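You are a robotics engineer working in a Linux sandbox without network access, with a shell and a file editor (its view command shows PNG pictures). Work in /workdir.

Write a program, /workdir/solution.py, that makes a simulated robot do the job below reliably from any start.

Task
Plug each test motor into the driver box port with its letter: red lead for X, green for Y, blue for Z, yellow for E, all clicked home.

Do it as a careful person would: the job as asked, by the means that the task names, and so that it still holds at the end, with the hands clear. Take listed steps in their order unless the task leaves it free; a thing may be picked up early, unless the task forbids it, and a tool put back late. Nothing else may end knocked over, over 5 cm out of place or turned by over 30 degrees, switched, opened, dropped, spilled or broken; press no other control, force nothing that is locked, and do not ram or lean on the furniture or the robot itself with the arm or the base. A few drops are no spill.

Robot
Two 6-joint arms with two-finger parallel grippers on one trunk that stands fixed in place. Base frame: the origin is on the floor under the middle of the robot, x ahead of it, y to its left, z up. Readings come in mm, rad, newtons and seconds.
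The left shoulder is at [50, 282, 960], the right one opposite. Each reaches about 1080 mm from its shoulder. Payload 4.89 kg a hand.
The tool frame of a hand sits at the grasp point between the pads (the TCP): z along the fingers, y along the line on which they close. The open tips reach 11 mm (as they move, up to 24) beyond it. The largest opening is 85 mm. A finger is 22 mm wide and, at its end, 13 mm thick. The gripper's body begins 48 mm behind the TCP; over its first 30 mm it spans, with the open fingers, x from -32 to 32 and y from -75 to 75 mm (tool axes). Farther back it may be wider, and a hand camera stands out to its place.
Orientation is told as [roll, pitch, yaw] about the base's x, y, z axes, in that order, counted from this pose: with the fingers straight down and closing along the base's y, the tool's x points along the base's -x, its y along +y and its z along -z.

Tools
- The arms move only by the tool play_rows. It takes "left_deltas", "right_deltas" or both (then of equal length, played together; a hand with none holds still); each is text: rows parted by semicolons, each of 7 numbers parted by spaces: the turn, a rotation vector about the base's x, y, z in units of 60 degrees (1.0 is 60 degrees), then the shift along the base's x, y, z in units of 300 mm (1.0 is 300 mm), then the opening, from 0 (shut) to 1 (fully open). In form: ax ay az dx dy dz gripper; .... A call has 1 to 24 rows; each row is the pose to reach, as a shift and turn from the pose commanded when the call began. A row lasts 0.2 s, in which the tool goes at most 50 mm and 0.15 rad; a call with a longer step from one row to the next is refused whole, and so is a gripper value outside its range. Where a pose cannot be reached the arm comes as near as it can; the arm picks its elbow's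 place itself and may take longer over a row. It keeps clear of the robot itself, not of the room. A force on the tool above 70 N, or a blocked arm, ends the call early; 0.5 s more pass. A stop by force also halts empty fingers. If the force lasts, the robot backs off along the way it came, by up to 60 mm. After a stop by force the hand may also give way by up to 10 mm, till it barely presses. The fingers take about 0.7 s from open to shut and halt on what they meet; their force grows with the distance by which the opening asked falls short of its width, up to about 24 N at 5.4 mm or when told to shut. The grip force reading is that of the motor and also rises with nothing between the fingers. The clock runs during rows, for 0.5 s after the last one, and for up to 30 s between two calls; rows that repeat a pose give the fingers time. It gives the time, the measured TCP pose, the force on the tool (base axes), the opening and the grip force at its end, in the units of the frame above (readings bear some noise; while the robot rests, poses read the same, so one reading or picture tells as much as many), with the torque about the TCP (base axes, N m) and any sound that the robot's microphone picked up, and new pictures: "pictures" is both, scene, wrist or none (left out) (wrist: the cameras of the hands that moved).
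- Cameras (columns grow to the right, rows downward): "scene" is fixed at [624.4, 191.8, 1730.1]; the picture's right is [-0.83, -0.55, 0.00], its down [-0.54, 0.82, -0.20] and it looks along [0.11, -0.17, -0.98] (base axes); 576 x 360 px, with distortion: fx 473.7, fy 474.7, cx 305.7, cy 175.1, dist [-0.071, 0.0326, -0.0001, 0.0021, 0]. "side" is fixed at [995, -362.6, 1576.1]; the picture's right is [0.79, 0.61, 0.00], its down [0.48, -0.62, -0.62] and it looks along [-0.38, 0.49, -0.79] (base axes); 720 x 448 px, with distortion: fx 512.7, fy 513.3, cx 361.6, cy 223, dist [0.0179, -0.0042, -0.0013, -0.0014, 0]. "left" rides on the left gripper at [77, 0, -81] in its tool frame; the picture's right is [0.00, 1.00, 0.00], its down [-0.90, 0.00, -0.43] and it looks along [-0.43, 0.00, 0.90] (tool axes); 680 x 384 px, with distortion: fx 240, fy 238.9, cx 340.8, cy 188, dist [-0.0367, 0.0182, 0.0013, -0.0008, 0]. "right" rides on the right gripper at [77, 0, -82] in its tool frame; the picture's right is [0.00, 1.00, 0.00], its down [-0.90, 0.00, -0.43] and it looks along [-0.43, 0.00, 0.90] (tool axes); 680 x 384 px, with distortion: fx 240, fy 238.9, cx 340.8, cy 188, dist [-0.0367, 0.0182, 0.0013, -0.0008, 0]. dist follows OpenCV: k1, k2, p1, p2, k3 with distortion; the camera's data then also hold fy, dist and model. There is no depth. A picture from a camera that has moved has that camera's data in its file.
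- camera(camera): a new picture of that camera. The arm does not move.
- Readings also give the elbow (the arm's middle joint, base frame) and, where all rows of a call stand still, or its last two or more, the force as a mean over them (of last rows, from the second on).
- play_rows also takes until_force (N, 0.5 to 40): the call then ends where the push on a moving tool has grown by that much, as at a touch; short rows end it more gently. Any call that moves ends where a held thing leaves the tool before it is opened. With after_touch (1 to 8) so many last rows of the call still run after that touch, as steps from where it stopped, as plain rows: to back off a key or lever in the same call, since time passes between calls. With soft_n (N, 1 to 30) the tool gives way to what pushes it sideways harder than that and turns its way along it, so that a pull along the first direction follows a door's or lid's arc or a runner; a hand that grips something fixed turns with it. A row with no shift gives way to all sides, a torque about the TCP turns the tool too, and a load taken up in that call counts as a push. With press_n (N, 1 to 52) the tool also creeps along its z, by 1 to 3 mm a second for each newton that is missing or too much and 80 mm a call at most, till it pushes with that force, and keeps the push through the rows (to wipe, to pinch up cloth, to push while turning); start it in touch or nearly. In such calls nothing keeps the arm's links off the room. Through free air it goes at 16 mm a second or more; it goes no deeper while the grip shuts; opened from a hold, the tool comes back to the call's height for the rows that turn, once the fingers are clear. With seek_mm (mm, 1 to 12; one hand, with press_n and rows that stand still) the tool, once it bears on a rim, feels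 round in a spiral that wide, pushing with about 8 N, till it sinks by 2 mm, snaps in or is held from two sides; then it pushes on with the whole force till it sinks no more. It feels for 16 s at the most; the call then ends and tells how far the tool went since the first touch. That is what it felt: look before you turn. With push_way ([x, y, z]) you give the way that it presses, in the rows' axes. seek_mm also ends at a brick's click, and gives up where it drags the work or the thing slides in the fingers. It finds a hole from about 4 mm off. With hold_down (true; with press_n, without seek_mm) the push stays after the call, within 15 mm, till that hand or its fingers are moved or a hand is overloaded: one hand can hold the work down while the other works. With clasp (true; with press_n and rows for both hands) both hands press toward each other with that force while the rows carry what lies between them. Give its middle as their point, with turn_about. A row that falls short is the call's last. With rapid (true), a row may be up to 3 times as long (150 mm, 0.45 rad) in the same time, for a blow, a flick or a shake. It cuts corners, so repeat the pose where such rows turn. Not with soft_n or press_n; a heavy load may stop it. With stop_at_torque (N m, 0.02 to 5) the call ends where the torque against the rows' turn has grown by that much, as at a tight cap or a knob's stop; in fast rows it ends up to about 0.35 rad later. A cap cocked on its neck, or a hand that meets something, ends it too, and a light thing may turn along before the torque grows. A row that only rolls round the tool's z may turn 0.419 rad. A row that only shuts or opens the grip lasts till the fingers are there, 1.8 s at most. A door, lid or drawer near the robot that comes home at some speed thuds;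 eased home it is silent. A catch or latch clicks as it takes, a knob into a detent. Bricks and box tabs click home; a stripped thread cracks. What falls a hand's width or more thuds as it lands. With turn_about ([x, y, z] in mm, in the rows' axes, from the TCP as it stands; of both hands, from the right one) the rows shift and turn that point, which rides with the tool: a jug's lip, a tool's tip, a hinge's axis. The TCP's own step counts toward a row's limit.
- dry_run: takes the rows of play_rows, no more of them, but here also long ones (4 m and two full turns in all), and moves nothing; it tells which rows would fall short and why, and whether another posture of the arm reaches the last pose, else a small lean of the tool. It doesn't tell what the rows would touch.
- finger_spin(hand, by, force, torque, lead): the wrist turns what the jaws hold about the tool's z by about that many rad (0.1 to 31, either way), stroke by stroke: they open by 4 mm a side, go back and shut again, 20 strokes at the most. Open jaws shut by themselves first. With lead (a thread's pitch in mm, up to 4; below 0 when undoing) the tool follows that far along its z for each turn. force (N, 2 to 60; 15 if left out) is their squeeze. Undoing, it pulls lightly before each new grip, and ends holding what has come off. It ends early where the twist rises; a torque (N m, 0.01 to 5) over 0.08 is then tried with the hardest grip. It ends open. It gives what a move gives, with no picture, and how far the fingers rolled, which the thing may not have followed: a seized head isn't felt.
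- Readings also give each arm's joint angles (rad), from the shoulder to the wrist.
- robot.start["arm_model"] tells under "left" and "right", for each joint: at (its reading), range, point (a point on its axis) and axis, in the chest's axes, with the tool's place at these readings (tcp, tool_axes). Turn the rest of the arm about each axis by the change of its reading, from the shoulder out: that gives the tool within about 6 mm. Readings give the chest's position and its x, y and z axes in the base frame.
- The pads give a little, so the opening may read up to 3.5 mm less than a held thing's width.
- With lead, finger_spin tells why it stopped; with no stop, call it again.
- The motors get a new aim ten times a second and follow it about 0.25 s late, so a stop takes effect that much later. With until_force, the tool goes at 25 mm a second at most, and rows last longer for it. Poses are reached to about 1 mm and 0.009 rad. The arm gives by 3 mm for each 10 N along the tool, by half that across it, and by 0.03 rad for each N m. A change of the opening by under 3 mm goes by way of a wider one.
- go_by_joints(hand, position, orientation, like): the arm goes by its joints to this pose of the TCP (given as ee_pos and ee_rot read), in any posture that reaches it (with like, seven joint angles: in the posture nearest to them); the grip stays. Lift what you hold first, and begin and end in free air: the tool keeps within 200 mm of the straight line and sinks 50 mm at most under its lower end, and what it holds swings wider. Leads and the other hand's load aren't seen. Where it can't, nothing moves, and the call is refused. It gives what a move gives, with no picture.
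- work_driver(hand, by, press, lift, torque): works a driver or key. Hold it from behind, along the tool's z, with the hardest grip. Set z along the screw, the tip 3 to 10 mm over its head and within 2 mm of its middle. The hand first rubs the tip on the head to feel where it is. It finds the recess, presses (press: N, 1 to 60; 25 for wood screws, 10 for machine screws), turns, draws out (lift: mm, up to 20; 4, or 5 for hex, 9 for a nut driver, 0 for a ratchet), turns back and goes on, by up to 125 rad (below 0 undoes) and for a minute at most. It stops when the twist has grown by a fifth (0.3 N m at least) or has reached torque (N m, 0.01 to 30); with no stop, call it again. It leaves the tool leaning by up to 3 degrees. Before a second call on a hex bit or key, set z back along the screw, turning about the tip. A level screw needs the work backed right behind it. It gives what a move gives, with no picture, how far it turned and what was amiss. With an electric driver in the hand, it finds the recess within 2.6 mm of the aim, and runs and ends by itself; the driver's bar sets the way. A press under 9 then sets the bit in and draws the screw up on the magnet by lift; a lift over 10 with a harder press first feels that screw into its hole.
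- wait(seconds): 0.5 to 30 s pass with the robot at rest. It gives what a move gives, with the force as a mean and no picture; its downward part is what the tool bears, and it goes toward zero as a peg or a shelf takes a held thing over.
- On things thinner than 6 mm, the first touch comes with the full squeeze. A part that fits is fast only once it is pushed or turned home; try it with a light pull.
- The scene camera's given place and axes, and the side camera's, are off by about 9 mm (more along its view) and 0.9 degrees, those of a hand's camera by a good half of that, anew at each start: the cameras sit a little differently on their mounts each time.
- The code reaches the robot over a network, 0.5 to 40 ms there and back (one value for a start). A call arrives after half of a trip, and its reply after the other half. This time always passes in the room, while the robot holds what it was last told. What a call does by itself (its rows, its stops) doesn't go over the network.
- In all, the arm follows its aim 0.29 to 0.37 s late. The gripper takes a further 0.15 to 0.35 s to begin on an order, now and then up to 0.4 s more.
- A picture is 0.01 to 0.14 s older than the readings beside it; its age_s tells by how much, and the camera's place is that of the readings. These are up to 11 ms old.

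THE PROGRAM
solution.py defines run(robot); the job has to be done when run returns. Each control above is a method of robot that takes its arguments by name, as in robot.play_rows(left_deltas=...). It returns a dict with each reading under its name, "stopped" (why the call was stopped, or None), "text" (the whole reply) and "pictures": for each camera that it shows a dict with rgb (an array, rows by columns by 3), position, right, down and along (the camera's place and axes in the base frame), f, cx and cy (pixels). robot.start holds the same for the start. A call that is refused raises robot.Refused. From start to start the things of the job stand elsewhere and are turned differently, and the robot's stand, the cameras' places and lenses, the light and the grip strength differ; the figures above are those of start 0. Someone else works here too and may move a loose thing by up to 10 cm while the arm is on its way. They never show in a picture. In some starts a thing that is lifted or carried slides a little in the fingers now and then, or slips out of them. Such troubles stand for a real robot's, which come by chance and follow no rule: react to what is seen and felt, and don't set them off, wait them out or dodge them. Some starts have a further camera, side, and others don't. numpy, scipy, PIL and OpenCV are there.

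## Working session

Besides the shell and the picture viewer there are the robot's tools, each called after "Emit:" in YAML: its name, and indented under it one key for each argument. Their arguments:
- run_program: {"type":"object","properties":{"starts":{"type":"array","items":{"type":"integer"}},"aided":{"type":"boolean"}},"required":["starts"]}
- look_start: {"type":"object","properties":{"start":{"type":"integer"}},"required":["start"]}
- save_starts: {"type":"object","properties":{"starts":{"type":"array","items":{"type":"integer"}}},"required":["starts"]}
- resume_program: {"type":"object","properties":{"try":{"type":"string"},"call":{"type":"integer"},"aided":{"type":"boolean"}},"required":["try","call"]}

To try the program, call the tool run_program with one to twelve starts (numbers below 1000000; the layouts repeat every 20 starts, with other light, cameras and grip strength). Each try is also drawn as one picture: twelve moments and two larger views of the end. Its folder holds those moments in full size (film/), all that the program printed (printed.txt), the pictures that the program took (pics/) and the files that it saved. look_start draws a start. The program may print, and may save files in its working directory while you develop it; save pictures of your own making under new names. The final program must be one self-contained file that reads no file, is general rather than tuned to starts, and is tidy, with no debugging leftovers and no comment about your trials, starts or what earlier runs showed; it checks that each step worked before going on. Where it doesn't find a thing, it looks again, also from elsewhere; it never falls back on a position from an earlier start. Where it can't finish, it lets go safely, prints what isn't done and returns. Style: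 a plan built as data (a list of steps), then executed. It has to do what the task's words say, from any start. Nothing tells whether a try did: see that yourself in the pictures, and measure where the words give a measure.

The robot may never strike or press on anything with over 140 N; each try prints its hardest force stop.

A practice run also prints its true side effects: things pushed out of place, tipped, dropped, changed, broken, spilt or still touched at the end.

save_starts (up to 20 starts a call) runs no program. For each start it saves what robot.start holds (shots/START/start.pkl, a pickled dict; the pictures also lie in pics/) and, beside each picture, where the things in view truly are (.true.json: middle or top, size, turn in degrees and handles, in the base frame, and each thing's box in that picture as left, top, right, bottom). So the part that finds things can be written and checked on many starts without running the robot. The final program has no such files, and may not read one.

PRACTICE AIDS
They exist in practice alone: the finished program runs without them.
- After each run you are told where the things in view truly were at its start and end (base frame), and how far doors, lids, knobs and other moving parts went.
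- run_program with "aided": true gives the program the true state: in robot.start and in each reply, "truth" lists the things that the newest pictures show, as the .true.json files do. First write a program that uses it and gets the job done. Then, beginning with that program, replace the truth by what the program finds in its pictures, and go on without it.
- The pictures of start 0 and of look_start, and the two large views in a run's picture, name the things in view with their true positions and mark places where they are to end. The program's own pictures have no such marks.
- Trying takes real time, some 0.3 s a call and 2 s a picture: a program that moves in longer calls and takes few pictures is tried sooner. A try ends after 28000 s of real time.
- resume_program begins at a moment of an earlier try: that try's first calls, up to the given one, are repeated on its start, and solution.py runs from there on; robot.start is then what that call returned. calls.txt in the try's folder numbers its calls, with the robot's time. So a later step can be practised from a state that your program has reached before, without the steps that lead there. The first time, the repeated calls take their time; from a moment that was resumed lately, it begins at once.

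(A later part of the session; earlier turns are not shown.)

```bash
cd /workdir && cat src/g_job.py src/z_debug.py
```

```text
# ---------------------------------------------------------------- finding the rig

LOOKOUTS = ((600, 330, 1120, 0, -15), (720, 160, 1120, 0, 0), (520, 420, 1180, 0, -25))
CLOSE_LOOKS = (((-30, 120, 170), (-30, 125, 60, 0, -25), (-45, 160, 90, 40, -10), (-10, 130, 115, -30, -5)),
               ((-15, 140, 190), (-45, 115, 75, 0, -20), (-60, 190, 80, 25, -20), (-20, 120, 130, 10, -5)))
OVERVIEWS = ((-105, 100, 200, 0, 0, -10), (-60, 130, 230, 10, -5, -14), (-150, 110, 170, -10, -10, -12))
WAITING = (-190, 295, 230)


def mirrored(x, y, z, yaw=0.0, pitch=0.0, roll=0.0):
    """A pose for the left hand and its mirror image for the right."""
    return {hand: place(x, SIDE[hand] * y, z, SIDE[hand] * yaw, pitch, SIDE[hand] * roll) for hand in HANDS}


def view_from(arms, frame, pose, pictures="wrist"):
    """Pictures with both hands at a pose and its mirror image."""
    goals = {hand: [frame @ goal] for hand, goal in mirrored(*pose).items()}
    if arms.move(goals, rest=2, pictures=pictures):
        arms.move(goals, rest=2, pictures=pictures)
    return arms.views()


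def locate_rig(arms):
    """Find the rig, set the arms' frame on it and calibrate the hand cameras. Gives its sockets, or None."""
    arms.grip = {hand: 4.0 for hand in HANDS}
    views = [view for view in arms.views() if not view.hand]
    for attempt, lookout in enumerate((None,) + LOOKOUTS):
        if lookout:
            views = view_from(arms, arms.frame, lookout, "both")
        score, rough = max(map(spot_box, views), key=lambda spot: spot[0])
        first, *closer = CLOSE_LOOKS[attempt % 2]
        views = view_from(arms, rough, first) if score > 0.6 else []
        result = views and find_rig(views)
        if not result:
            continue
        for pose in closer + [OVERVIEWS[0]]:
            views += view_from(arms, result[0], pose)
        marks = rig_marks()
        result = calibrate(views, *result, marks)
        if result:
            arms.frame, arms.mounts = result
            return [Socket(f"{name} {mark.letter}", LEAD_OF[mark.letter], mark.middle[1]) for mark in marks
                    for kind, name in (("box top", "port"), ("motor", "motor")) if mark.kind == kind]
    return None


# ---------------------------------------------------------------- the job

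@dataclass
class Step:
    """One step of the plan: "park" a lead out of the way, "free" a socket's plug for the fingers, or "plug" it in."""
    action: str
    colour: str
    socket: Socket = None


class Job:
    def __init__(self, arms, sockets):
        self.arms, self.sockets = arms, sockets
        self.scene = None
        self.tried = []
        self.parkings = dict.fromkeys(TINT, 0)

    def mate(self, socket):
        """The socket for the same lead's other end."""
        return next(s for s in self.sockets if s.colour == socket.colour and s is not socket)

    def open_sockets(self, colour=None):
        return [s for s in self.sockets if not s.clicked and colour in (None, s.colour)]

    # -------- looking

    def check_seats(self, views):
        """Note which plugs have come out again: those that are gone, and for each pop heard the one farthest out."""
        seated = [socket for socket in self.sockets if socket.clicked]
        for socket in seated:
            socket.clicked = likeness(views, socket.colour, [socket.seat])[0][0] > 0.35
        still = [socket for socket in seated if socket.clicked]
        unexplained = self.arms.sounds.count("pop") - (len(seated) - len(still))
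        self.arms.sounds.clear()
        if unexplained > 0:
            still.sort(key=lambda s: fit_plug(views, s.colour, s.seat, (3, 1, 0.5, 1, 1, 8)).p[0])
            for socket in still[:unexplained]:
                socket.clicked = False

    def survey(self):
        """Find the loose plugs, looking from elsewhere for those that don't show."""
        loose, missing = {}, list(TINT)
        for pose in OVERVIEWS:
            views = view_from(self.arms, place(0, 0, 0), pose)
            if not loose:
                self.check_seats(views)
            for colour in list(missing):
                seated = [s.seat for s in self.sockets if s.colour == colour and s.clicked]
                loose[colour] = max(find_plugs(views, colour, seated), loose.get(colour, []), key=len)
                if len(loose[colour]) + len(seated) == 2:
                    missing.remove(colour)
            if not missing:
                break
        self.scene = Scene(self.arms, self.sockets, views, [plug for plugs in loose.values() for plug in plugs])
        note("survey", self.scene)  #DBG

    def plug_for(self, socket):
        """The loose plug that goes to a socket: the lead's left one to its left socket."""
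        plugs, mate = self.scene.plugs(socket.colour), self.mate(socket)
        leftward = np.sign(socket.y - mate.y)
        if len(plugs) == 1 and not mate.clicked and leftward * plugs[0].pose.R[1, 0] < 0:
            return None
        return max(plugs, default=None, key=lambda plug: 1000 * (socket.holds(plug.pose) - mate.holds(plug.pose))
                   + leftward * plug.pose.p[1])

    def in_hand(self, view, colour, expected):
        """The pose of the held plug in the hand's frame, or None if the picture doesn't show it there."""
        start = view.pose @ expected
        tries = [start @ place(x, 0, z, 0, pitch) for x in range(-8, 9, 2) for z in (0, -3) for pitch in (-12, 0, 12)]
        outline_only = view.whole()
        fill = likeness([outline_only], colour, [start] + tries)[0]
        first = start if fill[0] > fill.max() - 0.15 else tries[int(np.argmax(fill)) - 1]
        pose = fit_plug([outline_only], colour, first, (2, 0.1, 0.7, 0.3, 4, 0.3), start)
        note("in hand", colour, view, start, pose)  #DBG
        return view.pose.inv() @ pose if likeness([outline_only], colour, [pose])[0][0] > 0.6 else None

    # -------- planning

    def from_the_top(self, colours, outward):
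        """The leads in an order in which each is moved with little lying on it, and else along or against x."""
        def rank(colour):
            x = np.mean([plug.pose.p[0] for plug in self.scene.plugs(colour)] or [0])
            hidden = len(self.scene.ends(colour)) < 2
            return self.scene.tangle(colour, left) + 4 * hidden + (-x if outward else x) / 300

        order, left = [], list(colours)
        while left:
            order.append(min(left, key=rank))
            left.remove(order[-1])
        return order

    def make_plan(self):
        """The next steps. A seated lead's loop would trap the leads under it, so these are first laid aside."""
        def end_rank(socket):
            plug, other = self.plug_for(socket), self.plug_for(self.mate(socket))
            grasp = plug and self.side_grasp(plug, socket.seat)
            drag = max(np.linalg.norm(other.pose.p - socket.seat.p) - 330, 0) if other else 0
            return (grasp.cost if grasp else 10) + drag / 25

        begun = [colour for colour in TINT if len(self.open_sockets(colour)) == 1]
        waiting = [colour for colour in TINT if len(self.open_sockets(colour)) == 2]
        near = [colour for colour in waiting if colour not in self.scene.lines or not self.scene.parked(colour)]
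        aside = [colour for colour in self.from_the_top(near, False)[:-1]
                 if colour in self.scene.lines and self.parkings[colour] < 2]
        if aside and not begun:
            return [Step("park", colour) for colour in aside]
        plan = []
        for colour in begun + self.from_the_top(near, True) + self.from_the_top(set(waiting) - set(near), True):
            ends = sorted(self.open_sockets(colour), key=end_rank)
            plan += [Step(action, colour, socket) for action in ("free", "plug") for socket in ends]
        return plan

    def do(self, step):
        """Carry out a step; tells if its aim was reached."""
        note("step", step.action, step.colour, step.socket and step.socket.name)  #DBG
        if step.action == "park":
            return self.park(step.colour)
        return self.free(step.socket) if step.action == "free" else self.plug_in(step.socket)

    def park(self, colour):
        """Lay a lead along the table's edge."""
        self.parkings[colour] += 1
        for _ in range(6):
            if colour not in self.scene.lines or self.scene.parked(colour):
                break
            moves = self.scene.lane_for(colour)
            grasps = [(plug, self.side_grasp(plug, spot), spot) for plug, spot in moves]
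            ready = [move for move in grasps if move[1]]
            if ready:
                self.move_plug(*ready[0], height=75)
            elif not self.make_room(colour, [plug for plug, _ in moves]):
                break
            self.survey()
        return colour in self.scene.lines and self.scene.parked(colour)

    def free(self, socket):
        """Move a socket's plug from the rig's foot, while no seated plug of its own lead hinders that."""
        for _ in range(2):
            plug, mate = self.plug_for(socket), self.mate(socket)
            if plug is None or plug.pose.p[0] < -58 or socket.holds(plug.pose) or mate.clicked:
                break
            if (self.side_grasp(plug, socket.seat) and abs(plug.pose.p[1] - mate.y) > 45) or not self.move_aside(plug):
                break
            self.survey()
        return True

    def plug_in(self, socket):
        """Get the lead's plug into a socket, making room for the fingers where they need it."""
        for _ in range(7):
            plug = self.plug_for(socket)
            grasp = plug and self.side_grasp(plug, socket.seat)
            if grasp:
                self.seat(plug, socket, grasp)
            elif not self.make_room(socket.colour, [plug]):
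                break
            self.survey()
            if socket.clicked:
                return True
        self.tried.clear()
        return False

    # -------- taking hold

    def untried(self, kind, plug):
        """Whether this kind of grasp hasn't failed yet on a plug where it lies."""
        return all(k != kind or np.linalg.norm(at - plug.pose.p) > 5 for k, at in self.tried)

    def side_grasp(self, plug, goal):
        return self.untried("sides", plug) and not self.scene.covered(plug) and self.scene.by_sides(plug, goal)

    def hover(self, grasp):
        """Bring a hand over its grasp and the other out of the way. Gives the picture from there."""
        arms, above = self.arms, grasp.pose.shifted(48 * EZ)
        arms.grip[grasp.hand] = grasp.opening
        arms.move({hand: [above.shifted(35 * EZ), above] if hand == grasp.hand else [waiting, waiting]
                   for hand, waiting in mirrored(*WAITING).items()})
        arms.reach(grasp.hand, above, 5.0)
        return arms.look(grasp.hand)[0]

    def look_closer(self, plug, grasp):
        """Correct a plug's pose from over its grasp; tells if it still lies there."""
        views, lying = [self.hover(grasp)], levelled(plug.pose)
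        tries = [lying @ place(x, y, 0, yaw) for x in (0, -4, 4) for y in (0, -4, 4) for yaw in (0, -15, 15)]
        pose = fit_plug(views, plug.colour, search_plug(views, plug.colour, tries), (4, 4, 0.7, 3, 3, 15), lying)
        (fill,), (ends,) = likeness(views, plug.colour, [pose])
        note("closer", plug.colour, views[0], plug.pose, pose, fill, ends)  #DBG
        plug.pose, self.scene.views = pose, views
        return fill > 0.55 and ends > 0.25

    def descend(self, grasp, force, beyond=0.0):
        """Lower the open fingers to a grasp, or some way beyond, till they touch. Tells how far over it they are."""
        arms, hand = self.arms, grasp.hand
        arms.grip[hand] = grasp.opening
        arms.move({hand: [grasp.pose.shifted(z * EZ) for z in (40, 22)]})
        if not arms.reach(hand, grasp.pose.shifted(22 * EZ), 1.2):
            return np.inf
        arms.move({hand: [grasp.pose.shifted(-beyond * EZ)]}, pace=2.5, until_force=force)
        return arms.pose(hand).p[2] - grasp.pose.p[2]

    def shut(self, hand):
        """Shut the fingers; gives the opening that is left."""
        self.arms.set_grip(hand, 0.0, rest=0)
        return self.arms.opening(hand)

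    def take(self, plug, grasp, goal):
        """Take hold of a plug where a closer look shows it. Gives its pose in the hand's frame, or None."""
        if not self.look_closer(plug, grasp):
            return None
        hand, by_ends = grasp.hand, grasp.kind == "ends"
        better = self.scene.by_ends(plug, [hand]) if by_ends else self.scene.by_sides(plug, goal, [hand])
        note(grasp.kind, better)  #DBG
        if better:
            down = self.descend(better, 5.0, 2.0) < 3.5 if by_ends else self.descend(better, 4.0) < 3.5
            width = self.shut(hand) if down else np.inf
            held = self.arms.pose(hand).inv() @ levelled(plug.pose)
            if (18 < width < 26) if by_ends else (14.2 < width < 17.8):
                return held
            if not by_ends and 10.3 < width < 13.7:
                return self.tip_over(plug, better, held)
            self.let_go(hand, better.opening)
        self.tried.append((grasp.kind, plug.pose.p))
        return None

    def let_go(self, hand, opening):
        """Open the fingers and lift them clear."""
        self.arms.set_grip(hand, opening)
        pose = self.arms.pose(hand)
        self.arms.move({hand: [pose.shifted([-2 * (pose.p[0] > -30), 0, 20]), pose.shifted([-10, 0, 65])]}, pace=25, rest=0)

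    def set_down(self, hand, path, opening, **options):
        """Carry what is held along a path whose last leg ends on whatever lies there, and let go."""
        if not self.arms.move({hand: path[:-1]}, pace=22, **options):
            self.arms.move({hand: path[-1:]}, pace=3, rest=0, until_force=2)
        self.let_go(hand, opening)

    # -------- moving leads about

    def move_plug(self, plug, grasp, spot, height=16):
        """Take a plug and lay it down at a spot."""
        held = self.take(plug, grasp, spot)
        if held:
            path, slack = lift_off(levelled(plug.pose)), place(-0.15 * height, 0, height)
            start = place(*path[-1].p[:2], plug.pose.p[2], plug.pose.heading)
            middle = place(*(start.p + spot.p) / 2, (start.heading + spot.heading) / 2)
            path += [start @ slack, middle @ slack, spot @ slack, spot.shifted(14 * EZ), spot]
            note("to", spot.p)  #DBG
            self.set_down(grasp.hand, [pose @ held.inv() for pose in path], 33.0 if grasp.kind == "ends" else 22.0)

    def tip_over(self, plug, grasp, held):
        """Lay a plug that was taken standing on a narrow side down on a broad one."""
        start = levelled(plug.pose)
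        spot = self.scene.spot_for(plug, grasp) or start
        ends = [lowered(spot @ place(0, 0, 0, roll=roll) @ held.inv(), 20.0, 1.0) for roll in (-48, 48)]
        end = min(ends, key=lambda pose: self.arms.strain(grasp.hand, pose) + pose.R[0, 2] + np.random.rand() / 2
                  + 9 * (distance_to(self.scene.boxes, pose(hand_points(20.0))) < 15))
        note("tip over", end.p)  #DBG
        lifted = [pose @ held.inv() for pose in lift_off(start) + [spot.shifted(30 * EZ)]]
        self.set_down(grasp.hand, lifted + [end.shifted(25 * EZ), end.shifted(10 * EZ), end], 24.0)

    def move_aside(self, plug):
        """Move a plug to a freer place by its sides or its ends. Tells if there was a way to try."""
        grasp = self.side_grasp(plug, plug.pose) or (self.untried("ends", plug) and not self.scene.covered(plug)
                                                     and self.scene.by_ends(plug))
        spot = grasp and self.scene.spot_for(plug, grasp)
        if spot:
            self.move_plug(plug, grasp, spot)
            self.tried.append((grasp.kind, plug.pose.p))
        return bool(spot)

    def make_room(self, colour, plugs):
        """Do the next thing that may help to get at these plugs (None for a hidden one). Tells if there was any."""
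        seen = [plug for plug in plugs if plug]
        neighbours = [other for other in self.scene.loose for plug in seen
                      if other not in seen and np.linalg.norm(other.pose.p - plug.pose.p) < 65]
        if (any(self.move_aside(plug) for plug in seen) or any(self.pull_cable(colour, plug) for plug in plugs)
                or any(self.move_aside(other) for other in neighbours)):
            return True
        for plug in seen:
            grasp = self.untried("sides", plug) and self.scene.by_sides(plug, plug.pose)
            spot = grasp and self.scene.spot_for(plug, grasp)
            if spot:
                self.move_plug(plug, grasp, spot)
                return True
        return False

    def pull_cable(self, colour, plug):
        """Draw a plug out of where it lies, or hides, by its cable. Tells if there was a way to try."""
        ends = sorted(self.scene.ends(colour), key=lambda end: not plug or end is not plug.pose)
        if not ends:
            return False
        cable = trace_cable(self.scene.views, colour, *(end(CABLE_START) for end in ends))[::5 if plug else -5]
        skip = [at for kind, at in self.tried if kind == "cable"]
        grasp = self.scene.by_cable(plug or Plug(colour, ends[0]), cable, skip)
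        note("cable", grasp, cable)  #DBG
        if grasp is None:
            return False
        hand, flat = grasp.hand, place(*grasp.pose.p[:2], 2.5, grasp.pose.heading)
        self.tried.append(("cable", flat.p))
        patch = np.mgrid[-8:9:4.0, -12:12.1:0.5, 0:1][..., 0].T
        shown = agreed(colour_at([self.hover(grasp)], colour, flat(patch))).mean(axis=1)
        if shown.max() > 0.4:
            grasp.pose = grasp.pose.shifted(flat.R @ EY * patch[np.argmax(ndimage.uniform_filter1d(shown, 9)), 0, 1])
            if self.descend(grasp, 2.0, 2.5) < 2.5:
                self.arms.move({hand: [self.arms.pose(hand).shifted(0.8 * EZ)]})
                if 1.0 < self.shut(hand) < 5.5:
                    self.set_down(hand, grasp.path, 16.0, until_force=5)
                    return True
            self.let_go(hand, grasp.opening)
        return True

    # -------- plugging in

    def seat(self, plug, socket, grasp):
        """Take a plug by its sides and click it into its socket; if that fails, lay it down."""
        arms, hand = self.arms, grasp.hand
        held = self.take(plug, grasp, socket.seat)
        if held is None:
            return
        squared = place(held.p[0], 0, held.p[2], 0, np.degrees(np.arcsin(-held.R[2, 0])))
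        held = self.in_hand(arms.look(hand)[0], plug.colour, squared)
        if held is None:
            self.tried.append(("sides", plug.pose.p))
        elif socket.holds(plug.pose) or self.carry(hand, held, socket):
            socket.clicked = self.push_home(hand, held, socket)
            if not socket.clicked and arms.opening(hand) > 14:
                path = [arms.pose(hand).shifted(by) for by in ([-25, 0, 0], [-80, 0, 5], [-80, 0, -20])]
                return self.set_down(hand, path, 27.0)
        self.let_go(hand, 23.0)

    def carry(self, hand, held, socket):
        """Bring the held plug before its socket, turned early so that the cable bows away from the rig."""
        start, mate = self.arms.pose(hand) @ held, self.mate(socket)
        y = (start.p[1] + socket.y) / 2
        if mate.clicked:
            y = np.clip(y, mate.y - 225, mate.y + 225)
        path = lift_off(start)
        path += [(path[-1] @ place(-10, 0, 0)).shifted([-5, 0, 30]), place(min(start.p[0], -100), y, 56),
                 place(-75, socket.y, 48), socket.seat.shifted([-24, 0, 6]), socket.seat.shifted([-15, 0, 0])]
        return not self.arms.move({hand: [pose @ held.inv() for pose in path]}, pace=28) and self.arms.opening(hand) > 14

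    def push_home(self, hand, held, socket):
        """Feel the held plug into its socket and push it to the end. Tells if it clicked."""
        arms, inward = self.arms, list(self.arms.frame.R[:, 0])
        earlier = list(arms.sounds)
        for attempt in range(2):
            held = self.in_hand(arms.look(hand)[0], socket.colour, held)
            if held is None:
                break
            home = socket.seat @ held.inv()
            if attempt or not socket.holds(arms.pose(hand) @ held):
                arms.reach(hand, home.shifted(-12 * EX), 0.8)
            note("aim", socket, held)  #DBG
            arms.sounds = []
            if arms.move({hand: [home.shifted(-3.5 * EX)]}, pace=0.8, rest=0, until_force=6) and not arms.sounds:
                note("touched", socket, held)  #DBG
                arms.move({hand: [arms.pose(hand)]}, rest=3, press_n=16, seek_mm=5, push_way=inward)
            if arms.opening(hand) > 14:
                missing = max(16 + arms.force(hand)[0], 4)
                arms.move({hand: [arms.pose(hand).shifted(14 * EX)]}, pace=1.0, rest=0, until_force=missing)
            note("pushed", socket, held)  #DBG
            clicked = arms.sounds[-1:] == ["snap"]
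            if clicked or arms.opening(hand) < 14:
                arms.sounds = earlier
                return clicked
            arms.move({hand: [arms.pose(hand).shifted(-9 * EX)]}, pace=3)
        arms.sounds = earlier
        return False


def run(robot):
    arms = Arms(robot)
    sockets = locate_rig(arms)
    if sockets is None:
        print("Not done: the driver box and the motors weren't found, so no lead is plugged in.")
        return
    job = Job(arms, sockets)
    job.survey()
    for _ in range(6):
        for step in job.make_plan():
            job.do(step)
    left = [socket.name for socket in job.open_sockets()]
    print("Not done: no plug is clicked home in " + ", ".join(left) + "." if left else "All four leads are clicked home.")


import pickle, time
np.set_printoptions(precision=1, suppress=True, linewidth=250)
_LOG = open("log.txt", "w"); _REC = []; _A = [None]; _N = [0]
def _say(*a): print(*a, file=_LOG, flush=True)
def _e(p):
    e = Rotation.from_matrix(p.R).as_euler("xyz", degrees=True)
    return "(%.1f %.1f %.1f|%.0f %.0f %.0f)" % (*p.p, e[2], e[1], e[0])
def _truth(colour=None):
    t = _A[0].reply.get("truth")
    if not t: return []
    t = t["things"] if isinstance(t, dict) else t
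    return [(q["name"].split()[0], _A[0].frame.inv() @ place(*q["centre"], q["yaw"] + 90, 90 - q["tilt"]) @ place(-4, 0, 0)) for q in t if "plug" in q["name"] and (not colour or q["name"].startswith(colour))]
def _near(colour, pose):
    T = _truth(colour)
    return "true " + _e(min(T, key=lambda t: np.linalg.norm(t[1].p - pose.p))[1]) if T else ""
def trace(arms, paths, options):
    _A[0] = arms; r = arms.reply; _N[0] += 1
    known = ("time_s", "left_", "right_", "chest", "left joints", "right joints", "stopped in")
    extra = [l[:150] for l in r["text"].split("\n") if l and not l.startswith(known)]
    _say("   #%d %.1f" % (_N[0], r["time_s"]), *["%s%s off %s F%s o%.1f" % (h[0], _e(arms.pose(h)), arms.pose(h).p - paths[h][-1].p, arms.force(h), arms.opening(h)) for h in paths], {k: v for k, v in options.items() if k != "push_way"} or "", (r["stopped"] or "")[:110], extra or "")
    if r.get("pictures"):
        q = dict(r); q["n"] = _N[0]; _REC.append(q)
def note(kind, *a):
    if kind == "survey":
        _say("survey", "".join(s.name[0] + s.name[-1] for s in a[0].sockets if s.clicked), *["%s(%.0f %.0f %.0f|%.0f)" % (p.colour[0], *p.pose.p, p.pose.heading) for p in a[0].loose], sorted(x[0] + "<" + y[0] for x, y in a[0].under))
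        for c, q in _truth():
            if not any(p.colour == c and np.linalg.norm(p.pose.p - q.p) < 4 and abs(wrap(p.pose.heading - q.heading)) < 12 for p in a[0].loose) and not any(s.clicked and np.linalg.norm(s.seat.p - q.p) < 2.5 for s in a[0].sockets):
                _say("  MISMATCH", c, _e(q))
    elif kind == "in hand":
        _say(" in hand", a[0], _e(a[2]), "->", _e(a[3]), _near(a[0], a[3]), "rel", _e(a[1].pose.inv() @ a[3]))
    elif kind == "closer":
        _say(" closer", a[0], _e(a[2]), "->", _e(a[3]), _near(a[0], a[3]), "%.2f %.2f" % a[4:])
    elif kind in ("sides", "ends", "cable"):
        g = a[0]; _say(" " + kind, g and (g.hand, _e(g.pose), g.opening, round(float(g.cost), 2), g.path and _e(g.path[-1])))
    elif kind in ("aim", "pushed", "touched"):
        h = min(HANDS, key=lambda h: np.linalg.norm(_A[0].pose(h).p - a[0].seat.p))
        _say(" " + kind, _e(a[0].seat.inv() @ _A[0].pose(h) @ a[1]))
    else: _say(kind, *a)
_run = run
def run(robot):
    t = time.time()
    try: _run(robot)
    finally:
        pickle.dump(_REC, open("rec.pkl", "wb"))
        if _A[0]: pickle.dump((_A[0].frame.p, _A[0].frame.R, _A[0].mounts), open("cal.pkl", "wb")); _say("rig", _e(_A[0].frame), "real", round(time.time() - t))
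```

Emit:
run_program:
  starts: [80,81,86,87,88,95,96,99,82,90,91,93]
  aided: true

```text
start 80: the program ran to its end; ended at 495 s after 222 calls; force stops 0; side effects: none; picture: runs/010_start80/film.png
truly, at the start (base frame, mm): red motor lead middle [776.0, 141.0, 742.0]; red plug middle [826.0, 324.0, 746.0], turned -15.0 degrees; red plug middle [725.0, -42.0, 746.0], turned 165.0 degrees; green motor lead middle [702.0, 27.0, 742.0]; green plug middle [710.0, 217.0, 746.0], turned -2.0 degrees; green plug middle [694.0, -162.0, 746.0], turned 178.0 degrees; blue motor lead middle [863.0, 135.0, 742.0]; blue plug middle [865.0, 321.0, 746.0], turned -12.0 degrees; blue plug middle [875.0, -52.0, 746.0], turned 177.0 degrees; yellow motor lead middle [864.0, 91.0, 744.0]; yellow plug middle [881.0, 279.0, 746.0], turned -1.0 degrees; yellow plug middle [856.0, -96.0, 746.0], turned -178.0 degrees; flank rib middle [737.0, -303.0, 778.0], turned -90.0 degrees; loin rib middle [737.0, -395.0, 773.0], turned -90.0 degrees; chest rib middle [849.0, -303.0, 781.0], turned -90.0 degrees
truly, at the end (base frame, mm): red motor lead middle [790.0, 29.0, 755.0]; red plug middle [880.0, 127.0, 767.0], turned -90.0 degrees; red plug middle [880.0, -81.0, 766.0], turned -90.0 degrees; green motor lead middle [791.0, 183.0, 757.0]; green plug middle [880.0, 295.0, 767.0], turned -90.0 degrees; green plug middle [880.0, 89.0, 766.0], turned -90.0 degrees; blue motor lead middle [790.0, -48.0, 753.0]; blue plug middle [880.0, 50.0, 767.0], turned -89.0 degrees; blue plug middle [880.0, -155.0, 766.0], turned -90.0 degrees; yellow motor lead middle [790.0, 120.0, 754.0]; yellow plug middle [880.0, 219.0, 767.0], turned -89.0 degrees; yellow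 plug middle [880.0, 13.0, 767.0], turned -90.0 degrees; flank rib middle [737.0, -303.0, 778.0], turned -90.0 degrees; chest rib middle [849.0, -303.0, 781.0], turned -90.0 degrees; neck frill middle [905.0, -307.0, 780.0], turned -90.0 degrees; loin rib middle [737.0, -395.0, 773.0], turned -90.0 degrees
solution.py:557: RuntimeWarning: All-NaN slice encountered
  widths = np.where(np.isnan(widths), 1.0, widths / (np.nanmedian(widths + 1e-6, axis=1, keepdims=True)))
All four leads are clicked home.

start 81: the program ran to its end; ended at 478 s after 201 calls; force stops 0; side effects: none; picture: runs/010_start81/film.png
truly, at the start (base frame, mm): red motor lead middle [800.0, 99.0, 742.0]; red plug middle [811.0, 288.0, 746.0], turned -3.0 degrees; red plug middle [789.0, -91.0, 746.0], turned 177.0 degrees; green motor lead middle [761.0, 160.0, 743.0]; green plug middle [732.0, 341.0, 746.0], turned 21.0 degrees; green plug middle [715.0, -20.0, 746.0], turned 151.0 degrees; blue motor lead middle [720.0, 70.0, 742.0]; blue plug middle [694.0, 258.0, 746.0], turned 5.0 degrees; blue plug middle [730.0, -117.0, 746.0], turned 174.0 degrees; yellow motor lead middle [874.0, 73.0, 742.0]; yellow plug middle [866.0, 263.0, 746.0], turned 2.0 degrees; yellow plug middle [882.0, -116.0, 746.0], turned -178.0 degrees; flank rib middle [737.0, -303.0, 778.0], turned -90.0 degrees; loin rib middle [737.0, -395.0, 773.0], turned -90.0 degrees
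truly, at the end (base frame, mm): red motor lead middle [790.0, 26.0, 753.0]; red plug middle [880.0, 127.0, 767.0], turned -90.0 degrees; red plug middle [880.0, -80.0, 766.0], turned -90.0 degrees; green motor lead middle [790.0, 185.0, 755.0]; green plug middle [880.0, 295.0, 767.0], turned -90.0 degrees; green plug middle [879.0, 89.0, 767.0], turned -91.0 degrees; blue motor lead middle [792.0, -42.0, 754.0]; blue plug middle [880.0, 51.0, 767.0], turned -90.0 degrees; blue plug middle [880.0, -155.0, 766.0], turned -90.0 degrees; yellow motor lead middle [791.0, 111.0, 752.0]; yellow plug middle [880.0, 220.0, 766.0], turned -90.0 degrees; yellow plug middle [880.0, 13.0, 767.0], turned -90.0 degrees; flank rib middle [737.0, -303.0, 778.0], turned -90.0 degrees; chest rib middle [849.0, -303.0, 781.0], turned -90.0 degrees; neck frill middle [905.0, -307.0, 780.0], turned -90.0 degrees; loin rib middle [737.0, -395.0, 773.0], turned -90.0 degrees
All four leads are clicked home.

start 86: the program ran to its end; ended at 474 s after 203 calls; force stops 0; side effects: none; picture: runs/010_start86/film.png
truly, at the start (base frame, mm): red motor lead middle [827.0, 122.0, 742.0]; red plug middle [832.0, 312.0, 746.0], turned -1.0 degrees; red plug middle [823.0, -68.0, 746.0], turned 179.0 degrees; green motor lead middle [648.0, 102.0, 742.0]; green plug middle [663.0, 291.0, 746.0], turned -5.0 degrees; green plug middle [633.0, -88.0, 746.0], turned 175.0 degrees; blue motor lead middle [730.0, -17.0, 744.0]; blue plug middle [700.0, 166.0, 746.0], turned -3.0 degrees; blue plug middle [785.0, -197.0, 746.0], turned -167.0 degrees; yellow motor lead middle [752.0, 89.0, 742.0]; yellow plug middle [769.0, 277.0, 746.0], turned -5.0 degrees;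 yellow plug middle [722.0, -99.0, 746.0], turned 171.0 degrees; flank rib middle [687.0, -303.0, 778.0], turned -90.0 degrees; chest rib middle [799.0, -303.0, 781.0], turned -90.0 degrees; loin rib middle [687.0, -395.0, 773.0], turned -90.0 degrees; neck frill middle [855.0, -307.0, 780.0], turned -90.0 degrees
truly, at the end (base frame, mm): red motor lead middle [740.0, 27.0, 753.0]; red plug middle [830.0, 126.0, 766.0], turned -90.0 degrees; red plug middle [830.0, -80.0, 766.0], turned -90.0 degrees; green motor lead middle [741.0, 185.0, 755.0]; green plug middle [830.0, 295.0, 766.0], turned -90.0 degrees; green plug middle [830.0, 89.0, 767.0], turned -90.0 degrees; blue motor lead middle [740.0, -47.0, 755.0]; blue plug middle [830.0, 50.0, 766.0], turned -90.0 degrees; blue plug middle [829.0, -155.0, 767.0], turned -90.0 degrees; yellow motor lead middle [740.0, 114.0, 755.0]; yellow plug middle [830.0, 219.0, 766.0], turned -90.0 degrees; yellow plug middle [830.0, 13.0, 766.0], turned -90.0 degrees; flank rib middle [687.0, -303.0, 778.0], turned -90.0 degrees; chest rib middle [799.0, -303.0, 781.0], turned -90.0 degrees; neck frill middle [855.0, -307.0, 780.0], turned -90.0 degrees; loin rib middle [687.0, -395.0, 773.0], turned -90.0 degrees
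All four leads are clicked home.

start 87: the program ran to its end; ended at 1233 s after 504 calls; force stops 1, the hardest at 78 N; side effects: none; picture: runs/010_start87/film.png
truly, at the start (base frame, mm): red motor lead middle [788.0, 253.0, 742.0]; red plug middle [823.0, 440.0, 746.0], turned -11.0 degrees; red plug middle [768.0, 64.0, 746.0], turned 179.0 degrees; green motor lead middle [747.0, 16.0, 742.0]; green plug middle [719.0, 204.0, 746.0], turned 6.0 degrees; green plug middle [777.0, -172.0, 746.0], turned -171.0 degrees; blue motor lead middle [705.0, 194.0, 742.0]; blue plug middle [681.0, 382.0, 746.0], turned 7.0 degrees; blue plug middle [729.0, 5.0, 746.0], turned -173.0 degrees; yellow motor lead middle [797.0, 1.0, 744.0]; yellow plug middle [764.0, 186.0, 746.0], turned 10.0 degrees; yellow plug middle [853.0, -174.0, 749.0], turned -169.0 degrees; flank rib middle [687.0, -253.0, 778.0], turned -90.0 degrees; loin rib middle [687.0, -345.0, 773.0], turned -90.0 degrees; chest rib middle [799.0, -253.0, 781.0], turned -90.0 degrees; dinosaur spine middle [743.0, -375.0, 772.0], turned -90.0 degrees
truly, at the end (base frame, mm): red motor lead middle [745.0, 87.0, 751.0]; red plug middle [830.0, 176.0, 766.0], turned -89.0 degrees; red plug middle [829.0, -30.0, 765.0], turned -91.0 degrees; green motor lead middle [741.0, 236.0, 755.0]; green plug middle [830.0, 344.0, 766.0], turned -90.0 degrees; green plug middle [830.0, 139.0, 766.0], turned -90.0 degrees; blue motor lead middle [742.0, 7.0, 752.0]; blue plug middle [830.0, 101.0, 766.0], turned -90.0 degrees; blue plug middle [830.0, -105.0, 766.0], turned -90.0 degrees; yellow motor lead middle [762.0, -15.0, 748.0]; yellow plug middle [669.0, 140.0, 751.0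], turned 7.0 degrees; yellow plug middle [841.0, -175.0, 751.0], turned 169.0 degrees; flank rib middle [687.0, -253.0, 778.0], turned -90.0 degrees; chest rib middle [799.0, -253.0, 781.0], turned -90.0 degrees; neck frill middle [855.0, -257.0, 780.0], turned -90.0 degrees; loin rib middle [687.0, -345.0, 773.0], turned -90.0 degrees
Not done: no plug is clicked home in port E, motor E.

start 88: the program ran to its end; ended at 460 s after 186 calls; force stops 0; side effects: none; picture: runs/010_start88/film.png
truly, at the start (base frame, mm): red motor lead middle [862.0, 178.0, 743.0]; red plug middle [875.0, 361.0, 746.0], turned 11.0 degrees; red plug middle [765.0, 28.0, 750.0], turned 130.0 degrees; green motor lead middle [782.0, 128.0, 742.0]; green plug middle [784.0, 318.0, 746.0], turned -1.0 degrees; green plug middle [779.0, -62.0, 746.0], turned 179.0 degrees; blue motor lead middle [728.0, -4.0, 742.0]; blue plug middle [764.0, 183.0, 746.0], turned -11.0 degrees; blue plug middle [693.0, -190.0, 746.0], turned 169.0 degrees; yellow motor lead middle [832.0, 2.0, 744.0]; yellow plug middle [792.0, 180.0, 750.0], turned 27.0 degrees; yellow plug middle [808.0, -184.0, 746.0], turned 164.0 degrees; flank rib middle [737.0, -303.0, 778.0], turned -90.0 degrees; loin rib middle [737.0, -395.0, 773.0], turned -90.0 degrees; chest rib middle [849.0, -303.0, 781.0], turned -90.0 degrees; dinosaur spine middle [793.0, -425.0, 772.0], turned -90.0 degrees
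truly, at the end (base frame, mm): red motor lead middle [791.0, 30.0, 753.0]; red plug middle [880.0, 126.0, 765.0], turned -90.0 degrees; red plug middle [880.0, -80.0, 766.0], turned -90.0 degrees; green motor lead middle [791.0, 187.0, 754.0]; green plug middle [880.0, 294.0, 767.0], turned -90.0 degrees; green plug middle [880.0, 89.0, 767.0], turned -90.0 degrees; blue motor lead middle [791.0, -43.0, 754.0]; blue plug middle [880.0, 50.0, 766.0], turned -90.0 degrees; blue plug middle [880.0, -155.0, 766.0], turned -90.0 degrees; yellow motor lead middle [792.0, 107.0, 754.0]; yellow plug middle [880.0, 220.0, 767.0], turned -90.0 degrees; yellow plug middle [880.0, 13.0, 766.0], turned -90.0 degrees; flank rib middle [737.0, -303.0, 778.0], turned -90.0 degrees; chest rib middle [849.0, -303.0, 781.0], turned -90.0 degrees; neck frill middle [905.0, -307.0, 780.0], turned -90.0 degrees; loin rib middle [737.0, -395.0, 773.0], turned -90.0 degrees
All four leads are clicked home.

start 95: the program ran to its end; ended at 496 s after 225 calls; force stops 0; side effects: none; picture: runs/010_start95/film.png
truly, at the start (base frame, mm): red motor lead middle [784.0, 155.0, 743.0]; red plug middle [781.0, 345.0, 746.0], turned 0.0 degrees; red plug middle [779.0, -34.0, 746.0], turned 176.0 degrees; green motor lead middle [840.0, -36.0, 742.0]; green plug middle [880.0, 149.0, 746.0], turned -7.0 degrees; green plug middle [803.0, -222.0, 746.0], turned 169.0 degrees; blue motor lead middle [784.0, 23.0, 742.0]; blue plug middle [761.0, 212.0, 746.0], turned 9.0 degrees; blue plug middle [799.0, -167.0, 746.0], turned -176.0 degrees; yellow motor lead middle [854.0, 26.0, 744.0]; yellow plug middle [856.0, 216.0, 746.0], turned -10.0 degrees; yellow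 plug middle [861.0, -164.0, 746.0], turned 177.0 degrees; flank rib middle [737.0, -303.0, 778.0], turned -90.0 degrees; loin rib middle [737.0, -395.0, 773.0], turned -90.0 degrees; chest rib middle [849.0, -303.0, 781.0], turned -90.0 degrees
truly, at the end (base frame, mm): red motor lead middle [791.0, 32.0, 757.0]; red plug middle [880.0, 127.0, 766.0], turned -90.0 degrees; red plug middle [880.0, -81.0, 767.0], turned -90.0 degrees; green motor lead middle [791.0, 188.0, 753.0]; green plug middle [880.0, 295.0, 767.0], turned -90.0 degrees; green plug middle [880.0, 89.0, 766.0], turned -90.0 degrees; blue motor lead middle [791.0, -43.0, 754.0]; blue plug middle [880.0, 51.0, 766.0], turned -90.0 degrees; blue plug middle [880.0, -155.0, 767.0], turned -90.0 degrees; yellow motor lead middle [791.0, 110.0, 753.0]; yellow plug middle [880.0, 219.0, 766.0], turned -90.0 degrees; yellow plug middle [880.0, 13.0, 767.0], turned -91.0 degrees; flank rib middle [737.0, -303.0, 778.0], turned -90.0 degrees; chest rib middle [849.0, -303.0, 781.0], turned -90.0 degrees; neck frill middle [905.0, -307.0, 780.0], turned -90.0 degrees; loin rib middle [737.0, -395.0, 773.0], turned -90.0 degrees
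All four leads are clicked home.

start 96: the program ran to its end; ended at 332 s after 141 calls; force stops 0; side effects: red lead a on the floor; red lead b on the floor; green lead a on the floor; green lead b on the floor; blue lead a on the floor; blue lead b on the floor; picture: runs/010_start96/film.png
truly, at the start (base frame, mm): red motor lead middle [825.0, 232.0, 744.0]; red plug middle [754.0, 406.0, 746.0], turned 18.0 degrees; red plug middle [879.0, 53.0, 746.0], turned -172.0 degrees; green motor lead middle [794.0, 3.0, 743.0]; green plug middle [674.0, 122.0, 746.0], turned 71.0 degrees; green plug middle [818.0, -175.0, 746.0], turned 172.0 degrees; blue motor lead middle [811.0, 40.0, 744.0]; blue plug middle [876.0, 218.0, 746.0], turned -19.0 degrees; blue plug middle [763.0, -143.0, 746.0], turned 169.0 degrees; yellow motor lead middle [804.0, 113.0, 745.0]; yellow plug middle [864.0, 291.0, 747.0], turned -10.0 degrees; yellow plug middle [730.0, -60.0, 746.0], turned 161.0 degrees; flank rib middle [737.0, -253.0, 778.0], turned -90.0 degrees; loin rib middle [737.0, -345.0, 773.0], turned -90.0 degrees; chest rib middle [849.0, -253.0, 781.0], turned -90.0 degrees; dinosaur spine middle [793.0, -375.0, 772.0], turned -90.0 degrees
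truly, at the end (base frame, mm): red motor lead middle [630.0, 471.0, 2.0]; red plug middle [575.0, 297.0, 6.0], turned 178.0 degrees; red plug middle [766.0, 582.0, 6.0], turned -71.0 degrees; green motor lead middle [640.0, 99.0, 6.0]; green plug middle [508.0, -23.0, 6.0], turned -59.0 degrees; green plug middle [717.0, 267.0, 6.0], turned 161.0 degrees; blue motor lead middle [751.0, 132.0, 7.0]; blue plug middle [611.0, 177.0, 8.0], turned -144.0 degrees; blue plug middle [837.0, 255.0, 8.0], turned 120.0 degrees; yellow motor lead middle [791.0, 159.0, 754.0]; yellow plug middle [880.0, 270.0, 767.0], turned -90.0 degrees; yellow plug middle [880.0, 62.0, 766.0], turned -90.0 degrees; flank rib middle [737.0, -253.0, 778.0], turned -90.0 degrees; chest rib middle [849.0, -253.0, 781.0], turned -90.0 degrees; neck frill middle [905.0, -257.0, 780.0], turned -90.0 degrees; loin rib middle [737.0, -345.0, 773.0], turned -90.0 degrees
Not done: no plug is clicked home in port X, port Y, port Z, motor Y, motor X, motor Z.

start 99: the program ran to its end; ended at 502 s after 213 calls; force stops 0; side effects: yellow lead a on the floor; yellow lead b on the floor; picture: runs/010_start99/film.png
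truly, at the start (base frame, mm): red motor lead middle [780.0, 209.0, 748.0]; red plug middle [809.0, 396.0, 746.0], turned -6.0 degrees; red plug middle [727.0, 30.0, 746.0], turned 156.0 degrees; green motor lead middle [662.0, 25.0, 742.0]; green plug middle [653.0, 215.0, 746.0], turned 3.0 degrees; green plug middle [671.0, -165.0, 746.0], turned -177.0 degrees; blue motor lead middle [758.0, 146.0, 742.0]; blue plug middle [765.0, 333.0, 746.0], turned -10.0 degrees; blue plug middle [752.0, -41.0, 746.0], turned 169.0 degrees; yellow motor lead middle [810.0, 29.0, 742.0]; yellow plug middle [791.0, 218.0, 746.0], turned 5.0 degrees; yellow plug middle [829.0, -160.0, 746.0], turned -174.0 degrees; flank rib middle [687.0, -253.0, 778.0], turned -90.0 degrees; loin rib middle [687.0, -345.0, 773.0], turned -90.0 degrees; chest rib middle [799.0, -253.0, 781.0], turned -90.0 degrees; dinosaur spine middle [743.0, -375.0, 772.0], turned -90.0 degrees
truly, at the end (base frame, mm): red motor lead middle [741.0, 82.0, 754.0]; red plug middle [830.0, 177.0, 766.0], turned -90.0 degrees; red plug middle [830.0, -30.0, 766.0], turned -90.0 degrees; green motor lead middle [741.0, 234.0, 754.0]; green plug middle [830.0, 345.0, 766.0], turned -90.0 degrees; green plug middle [830.0, 139.0, 766.0], turned -90.0 degrees; blue motor lead middle [741.0, 6.0, 754.0]; blue plug middle [830.0, 101.0, 766.0], turned -90.0 degrees; blue plug middle [830.0, -105.0, 767.0], turned -90.0 degrees; yellow motor lead middle [579.0, -19.0, 5.0]; yellow plug middle [444.0, 51.0, 6.0], turned -146.0 degrees; yellow plug middle [703.0, 76.0, 6.0], turned 155.0 degrees; flank rib middle [687.0, -253.0, 778.0], turned -90.0 degrees; chest rib middle [799.0, -253.0, 781.0], turned -90.0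 degrees; neck frill middle [855.0, -257.0, 780.0], turned -90.0 degrees; loin rib middle [687.0, -345.0, 773.0], turned -90.0 degrees
Not done: no plug is clicked home in port E, motor E.

start 82: the program ran to its end; ended at 481 s after 219 calls; force stops 0; side effects: none; picture: runs/010_start82/film.png
truly, at the start (base frame, mm): red motor lead middle [816.0, 168.0, 742.0]; red plug middle [799.0, 357.0, 746.0], turned 6.0 degrees; red plug middle [822.0, -21.0, 746.0], turned -179.0 degrees; green motor lead middle [650.0, 141.0, 742.0]; green plug middle [642.0, 331.0, 746.0], turned 3.0 degrees; green plug middle [659.0, -49.0, 746.0], turned -177.0 degrees; blue motor lead middle [696.0, 73.0, 742.0]; blue plug middle [701.0, 263.0, 746.0], turned -1.0 degrees; blue plug middle [691.0, -117.0, 746.0], turned 179.0 degrees; yellow motor lead middle [790.0, 101.0, 742.0]; yellow plug middle [768.0, 289.0, 746.0], turned 8.0 degrees; yellow plug middle [806.0, -89.0, 746.0], turned -177.0 degrees; flank rib middle [687.0, -253.0, 778.0], turned -90.0 degrees; loin rib middle [687.0, -345.0, 773.0], turned -90.0 degrees; chest rib middle [799.0, -253.0, 781.0], turned -90.0 degrees
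truly, at the end (base frame, mm): red motor lead middle [740.0, 78.0, 754.0]; red plug middle [830.0, 177.0, 766.0], turned -90.0 degrees; red plug middle [830.0, -30.0, 767.0], turned -90.0 degrees; green motor lead middle [741.0, 233.0, 754.0]; green plug middle [830.0, 345.0, 767.0], turned -90.0 degrees; green plug middle [830.0, 139.0, 766.0], turned -90.0 degrees; blue motor lead middle [743.0, 11.0, 754.0]; blue plug middle [830.0, 100.0, 766.0], turned -88.0 degrees; blue plug middle [830.0, -105.0, 767.0], turned -90.0 degrees; yellow motor lead middle [741.0, 161.0, 754.0]; yellow plug middle [830.0, 270.0, 766.0], turned -90.0 degrees; yellow plug middle [830.0, 63.0, 767.0], turned -90.0 degrees; flank rib middle [687.0, -253.0, 778.0], turned -90.0 degrees; chest rib middle [799.0, -253.0, 781.0], turned -90.0 degrees; neck frill middle [855.0, -257.0, 780.0], turned -90.0 degrees; loin rib middle [687.0, -345.0, 773.0], turned -90.0 degrees
All four leads are clicked home.

start 90: the program ran to its end; ended at 510 s after 228 calls; force stops 0; side effects: none; picture: runs/010_start90/film.png
truly, at the start (base frame, mm): red motor lead middle [792.0, -2.0, 742.0]; red plug middle [747.0, 178.0, 746.0], turned 4.0 degrees; red plug middle [830.0, -182.0, 746.0], turned 179.0 degrees; green motor lead middle [665.0, -17.0, 742.0]; green plug middle [644.0, 172.0, 746.0], turned 6.0 degrees; green plug middle [687.0, -206.0, 746.0], turned -174.0 degrees; blue motor lead middle [727.0, 157.0, 742.0]; blue plug middle [741.0, 346.0, 746.0], turned -4.0 degrees; blue plug middle [712.0, -33.0, 746.0], turned 176.0 degrees; yellow motor lead middle [801.0, -21.0, 744.0]; yellow plug middle [804.0, 168.0, 746.0], turned 1.0 degrees; yellow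 plug middle [792.0, -211.0, 746.0], turned 178.0 degrees; flank rib middle [687.0, -303.0, 778.0], turned -90.0 degrees; chest rib middle [799.0, -303.0, 781.0], turned -90.0 degrees; loin rib middle [687.0, -395.0, 773.0], turned -90.0 degrees; dinosaur spine middle [743.0, -425.0, 772.0], turned -90.0 degrees
truly, at the end (base frame, mm): red motor lead middle [740.0, 28.0, 754.0]; red plug middle [830.0, 126.0, 767.0], turned -89.0 degrees; red plug middle [830.0, -80.0, 766.0], turned -90.0 degrees; green motor lead middle [741.0, 184.0, 755.0]; green plug middle [830.0, 295.0, 767.0], turned -90.0 degrees; green plug middle [830.0, 89.0, 767.0], turned -90.0 degrees; blue motor lead middle [740.0, -47.0, 755.0]; blue plug middle [830.0, 50.0, 767.0], turned -90.0 degrees; blue plug middle [830.0, -155.0, 767.0], turned -90.0 degrees; yellow motor lead middle [743.0, 103.0, 756.0]; yellow plug middle [830.0, 220.0, 767.0], turned -90.0 degrees; yellow plug middle [830.0, 13.0, 766.0], turned -91.0 degrees; flank rib middle [687.0, -303.0, 778.0], turned -90.0 degrees; chest rib middle [799.0, -303.0, 781.0], turned -90.0 degrees; neck frill middle [855.0, -307.0, 780.0], turned -90.0 degrees; loin rib middle [687.0, -395.0, 773.0], turned -90.0 degrees
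All four leads are clicked home.

start 91: the program ran to its end; ended at 378 s after 164 calls; force stops 0; side effects: red lead a on the floor; red lead b on the floor; picture: runs/010_start91/film.png
truly, at the start (base frame, mm): red motor lead middle [835.0, 122.0, 744.0]; red plug middle [778.0, 302.0, 746.0], turned 14.0 degrees; red plug middle [881.0, -60.0, 746.0], turned -172.0 degrees; green motor lead middle [715.0, 74.0, 742.0]; green plug middle [725.0, 264.0, 746.0], turned -6.0 degrees; green plug middle [720.0, -115.0, 746.0], turned -177.0 degrees; blue motor lead middle [726.0, 145.0, 744.0]; blue plug middle [701.0, 331.0, 746.0], turned 3.0 degrees; blue plug middle [741.0, -42.0, 746.0], turned 175.0 degrees; yellow motor lead middle [847.0, 139.0, 742.0]; yellow plug middle [837.0, 325.0, 746.0], turned 10.0 degrees; yellow plug middle [838.0, -50.0, 746.0], turned -178.0 degrees; flank rib middle [737.0, -303.0, 778.0], turned -90.0 degrees; loin rib middle [737.0, -395.0, 773.0], turned -90.0 degrees
truly, at the end (base frame, mm): red motor lead middle [694.0, 14.0, 2.0]; red plug middle [751.0, 153.0, 6.0], turned 9.0 degrees; red plug middle [549.0, 29.0, 6.0], turned 58.0 degrees; green motor lead middle [791.0, 185.0, 753.0]; green plug middle [879.0, 295.0, 766.0], turned -90.0 degrees; green plug middle [880.0, 89.0, 766.0], turned -90.0 degrees; blue motor lead middle [791.0, -44.0, 753.0]; blue plug middle [880.0, 51.0, 767.0], turned -90.0 degrees; blue plug middle [880.0, -155.0, 766.0], turned -90.0 degrees; yellow motor lead middle [792.0, 106.0, 756.0]; yellow plug middle [880.0, 220.0, 767.0], turned -90.0 degrees; yellow plug middle [880.0, 13.0, 767.0], turned -90.0 degrees; flank rib middle [737.0, -303.0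, 778.0], turned -90.0 degrees; chest rib middle [849.0, -303.0, 781.0], turned -90.0 degrees; neck frill middle [905.0, -307.0, 780.0], turned -90.0 degrees; loin rib middle [737.0, -395.0, 773.0], turned -90.0 degrees
Not done: no plug is clicked home in port X, motor X.

start 93: the program ran to its end; ended at 400 s after 179 calls; force stops 0; side effects: none; picture: runs/010_start93/film.png
truly, at the start (base frame, mm): red motor lead middle [764.0, 198.0, 742.0]; red plug middle [788.0, 387.0, 746.0], turned -7.0 degrees; red plug middle [742.0, 10.0, 746.0], turned 175.0 degrees; green motor lead middle [667.0, 128.0, 742.0]; green plug middle [659.0, 318.0, 746.0], turned 1.0 degrees; green plug middle [677.0, -62.0, 746.0], turned -177.0 degrees; blue motor lead middle [718.0, 33.0, 742.0]; blue plug middle [679.0, 219.0, 746.0], turned 11.0 degrees; blue plug middle [756.0, -153.0, 746.0], turned -168.0 degrees; yellow motor lead middle [812.0, 9.0, 742.0]; yellow plug middle [804.0, 199.0, 746.0], turned 2.0 degrees; yellow plug middle [820.0, -181.0, 746.0], turned -178.0 degrees; flank rib middle [687.0, -303.0, 778.0], turned -90.0 degrees; chest rib middle [799.0, -303.0, 781.0], turned -90.0 degrees; neck frill middle [855.0, -307.0, 780.0], turned -90.0 degrees; loin rib middle [687.0, -395.0, 773.0], turned -90.0 degrees
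truly, at the end (base frame, mm): red motor lead middle [741.0, 33.0, 759.0]; red plug middle [830.0, 127.0, 767.0], turned -90.0 degrees; red plug middle [830.0, -80.0, 767.0], turned -90.0 degrees; green motor lead middle [741.0, 184.0, 755.0]; green plug middle [830.0, 295.0, 766.0], turned -90.0 degrees; green plug middle [830.0, 89.0, 767.0], turned -90.0 degrees; blue motor lead middle [742.0, -41.0, 755.0]; blue plug middle [830.0, 51.0, 767.0], turned -90.0 degrees; blue plug middle [830.0, -156.0, 767.0], turned -90.0 degrees; yellow motor lead middle [741.0, 111.0, 754.0]; yellow plug middle [830.0, 220.0, 767.0], turned -90.0 degrees; yellow plug middle [830.0, 13.0, 767.0], turned -90.0 degrees; flank rib middle [687.0, -303.0, 778.0], turned -90.0 degrees; chest rib middle [799.0, -303.0, 781.0], turned -90.0 degrees; neck frill middle [855.0, -307.0, 780.0], turned -90.0 degrees; loin rib middle [687.0, -395.0, 773.0], turned -90.0 degrees
All four leads are clicked home.
```

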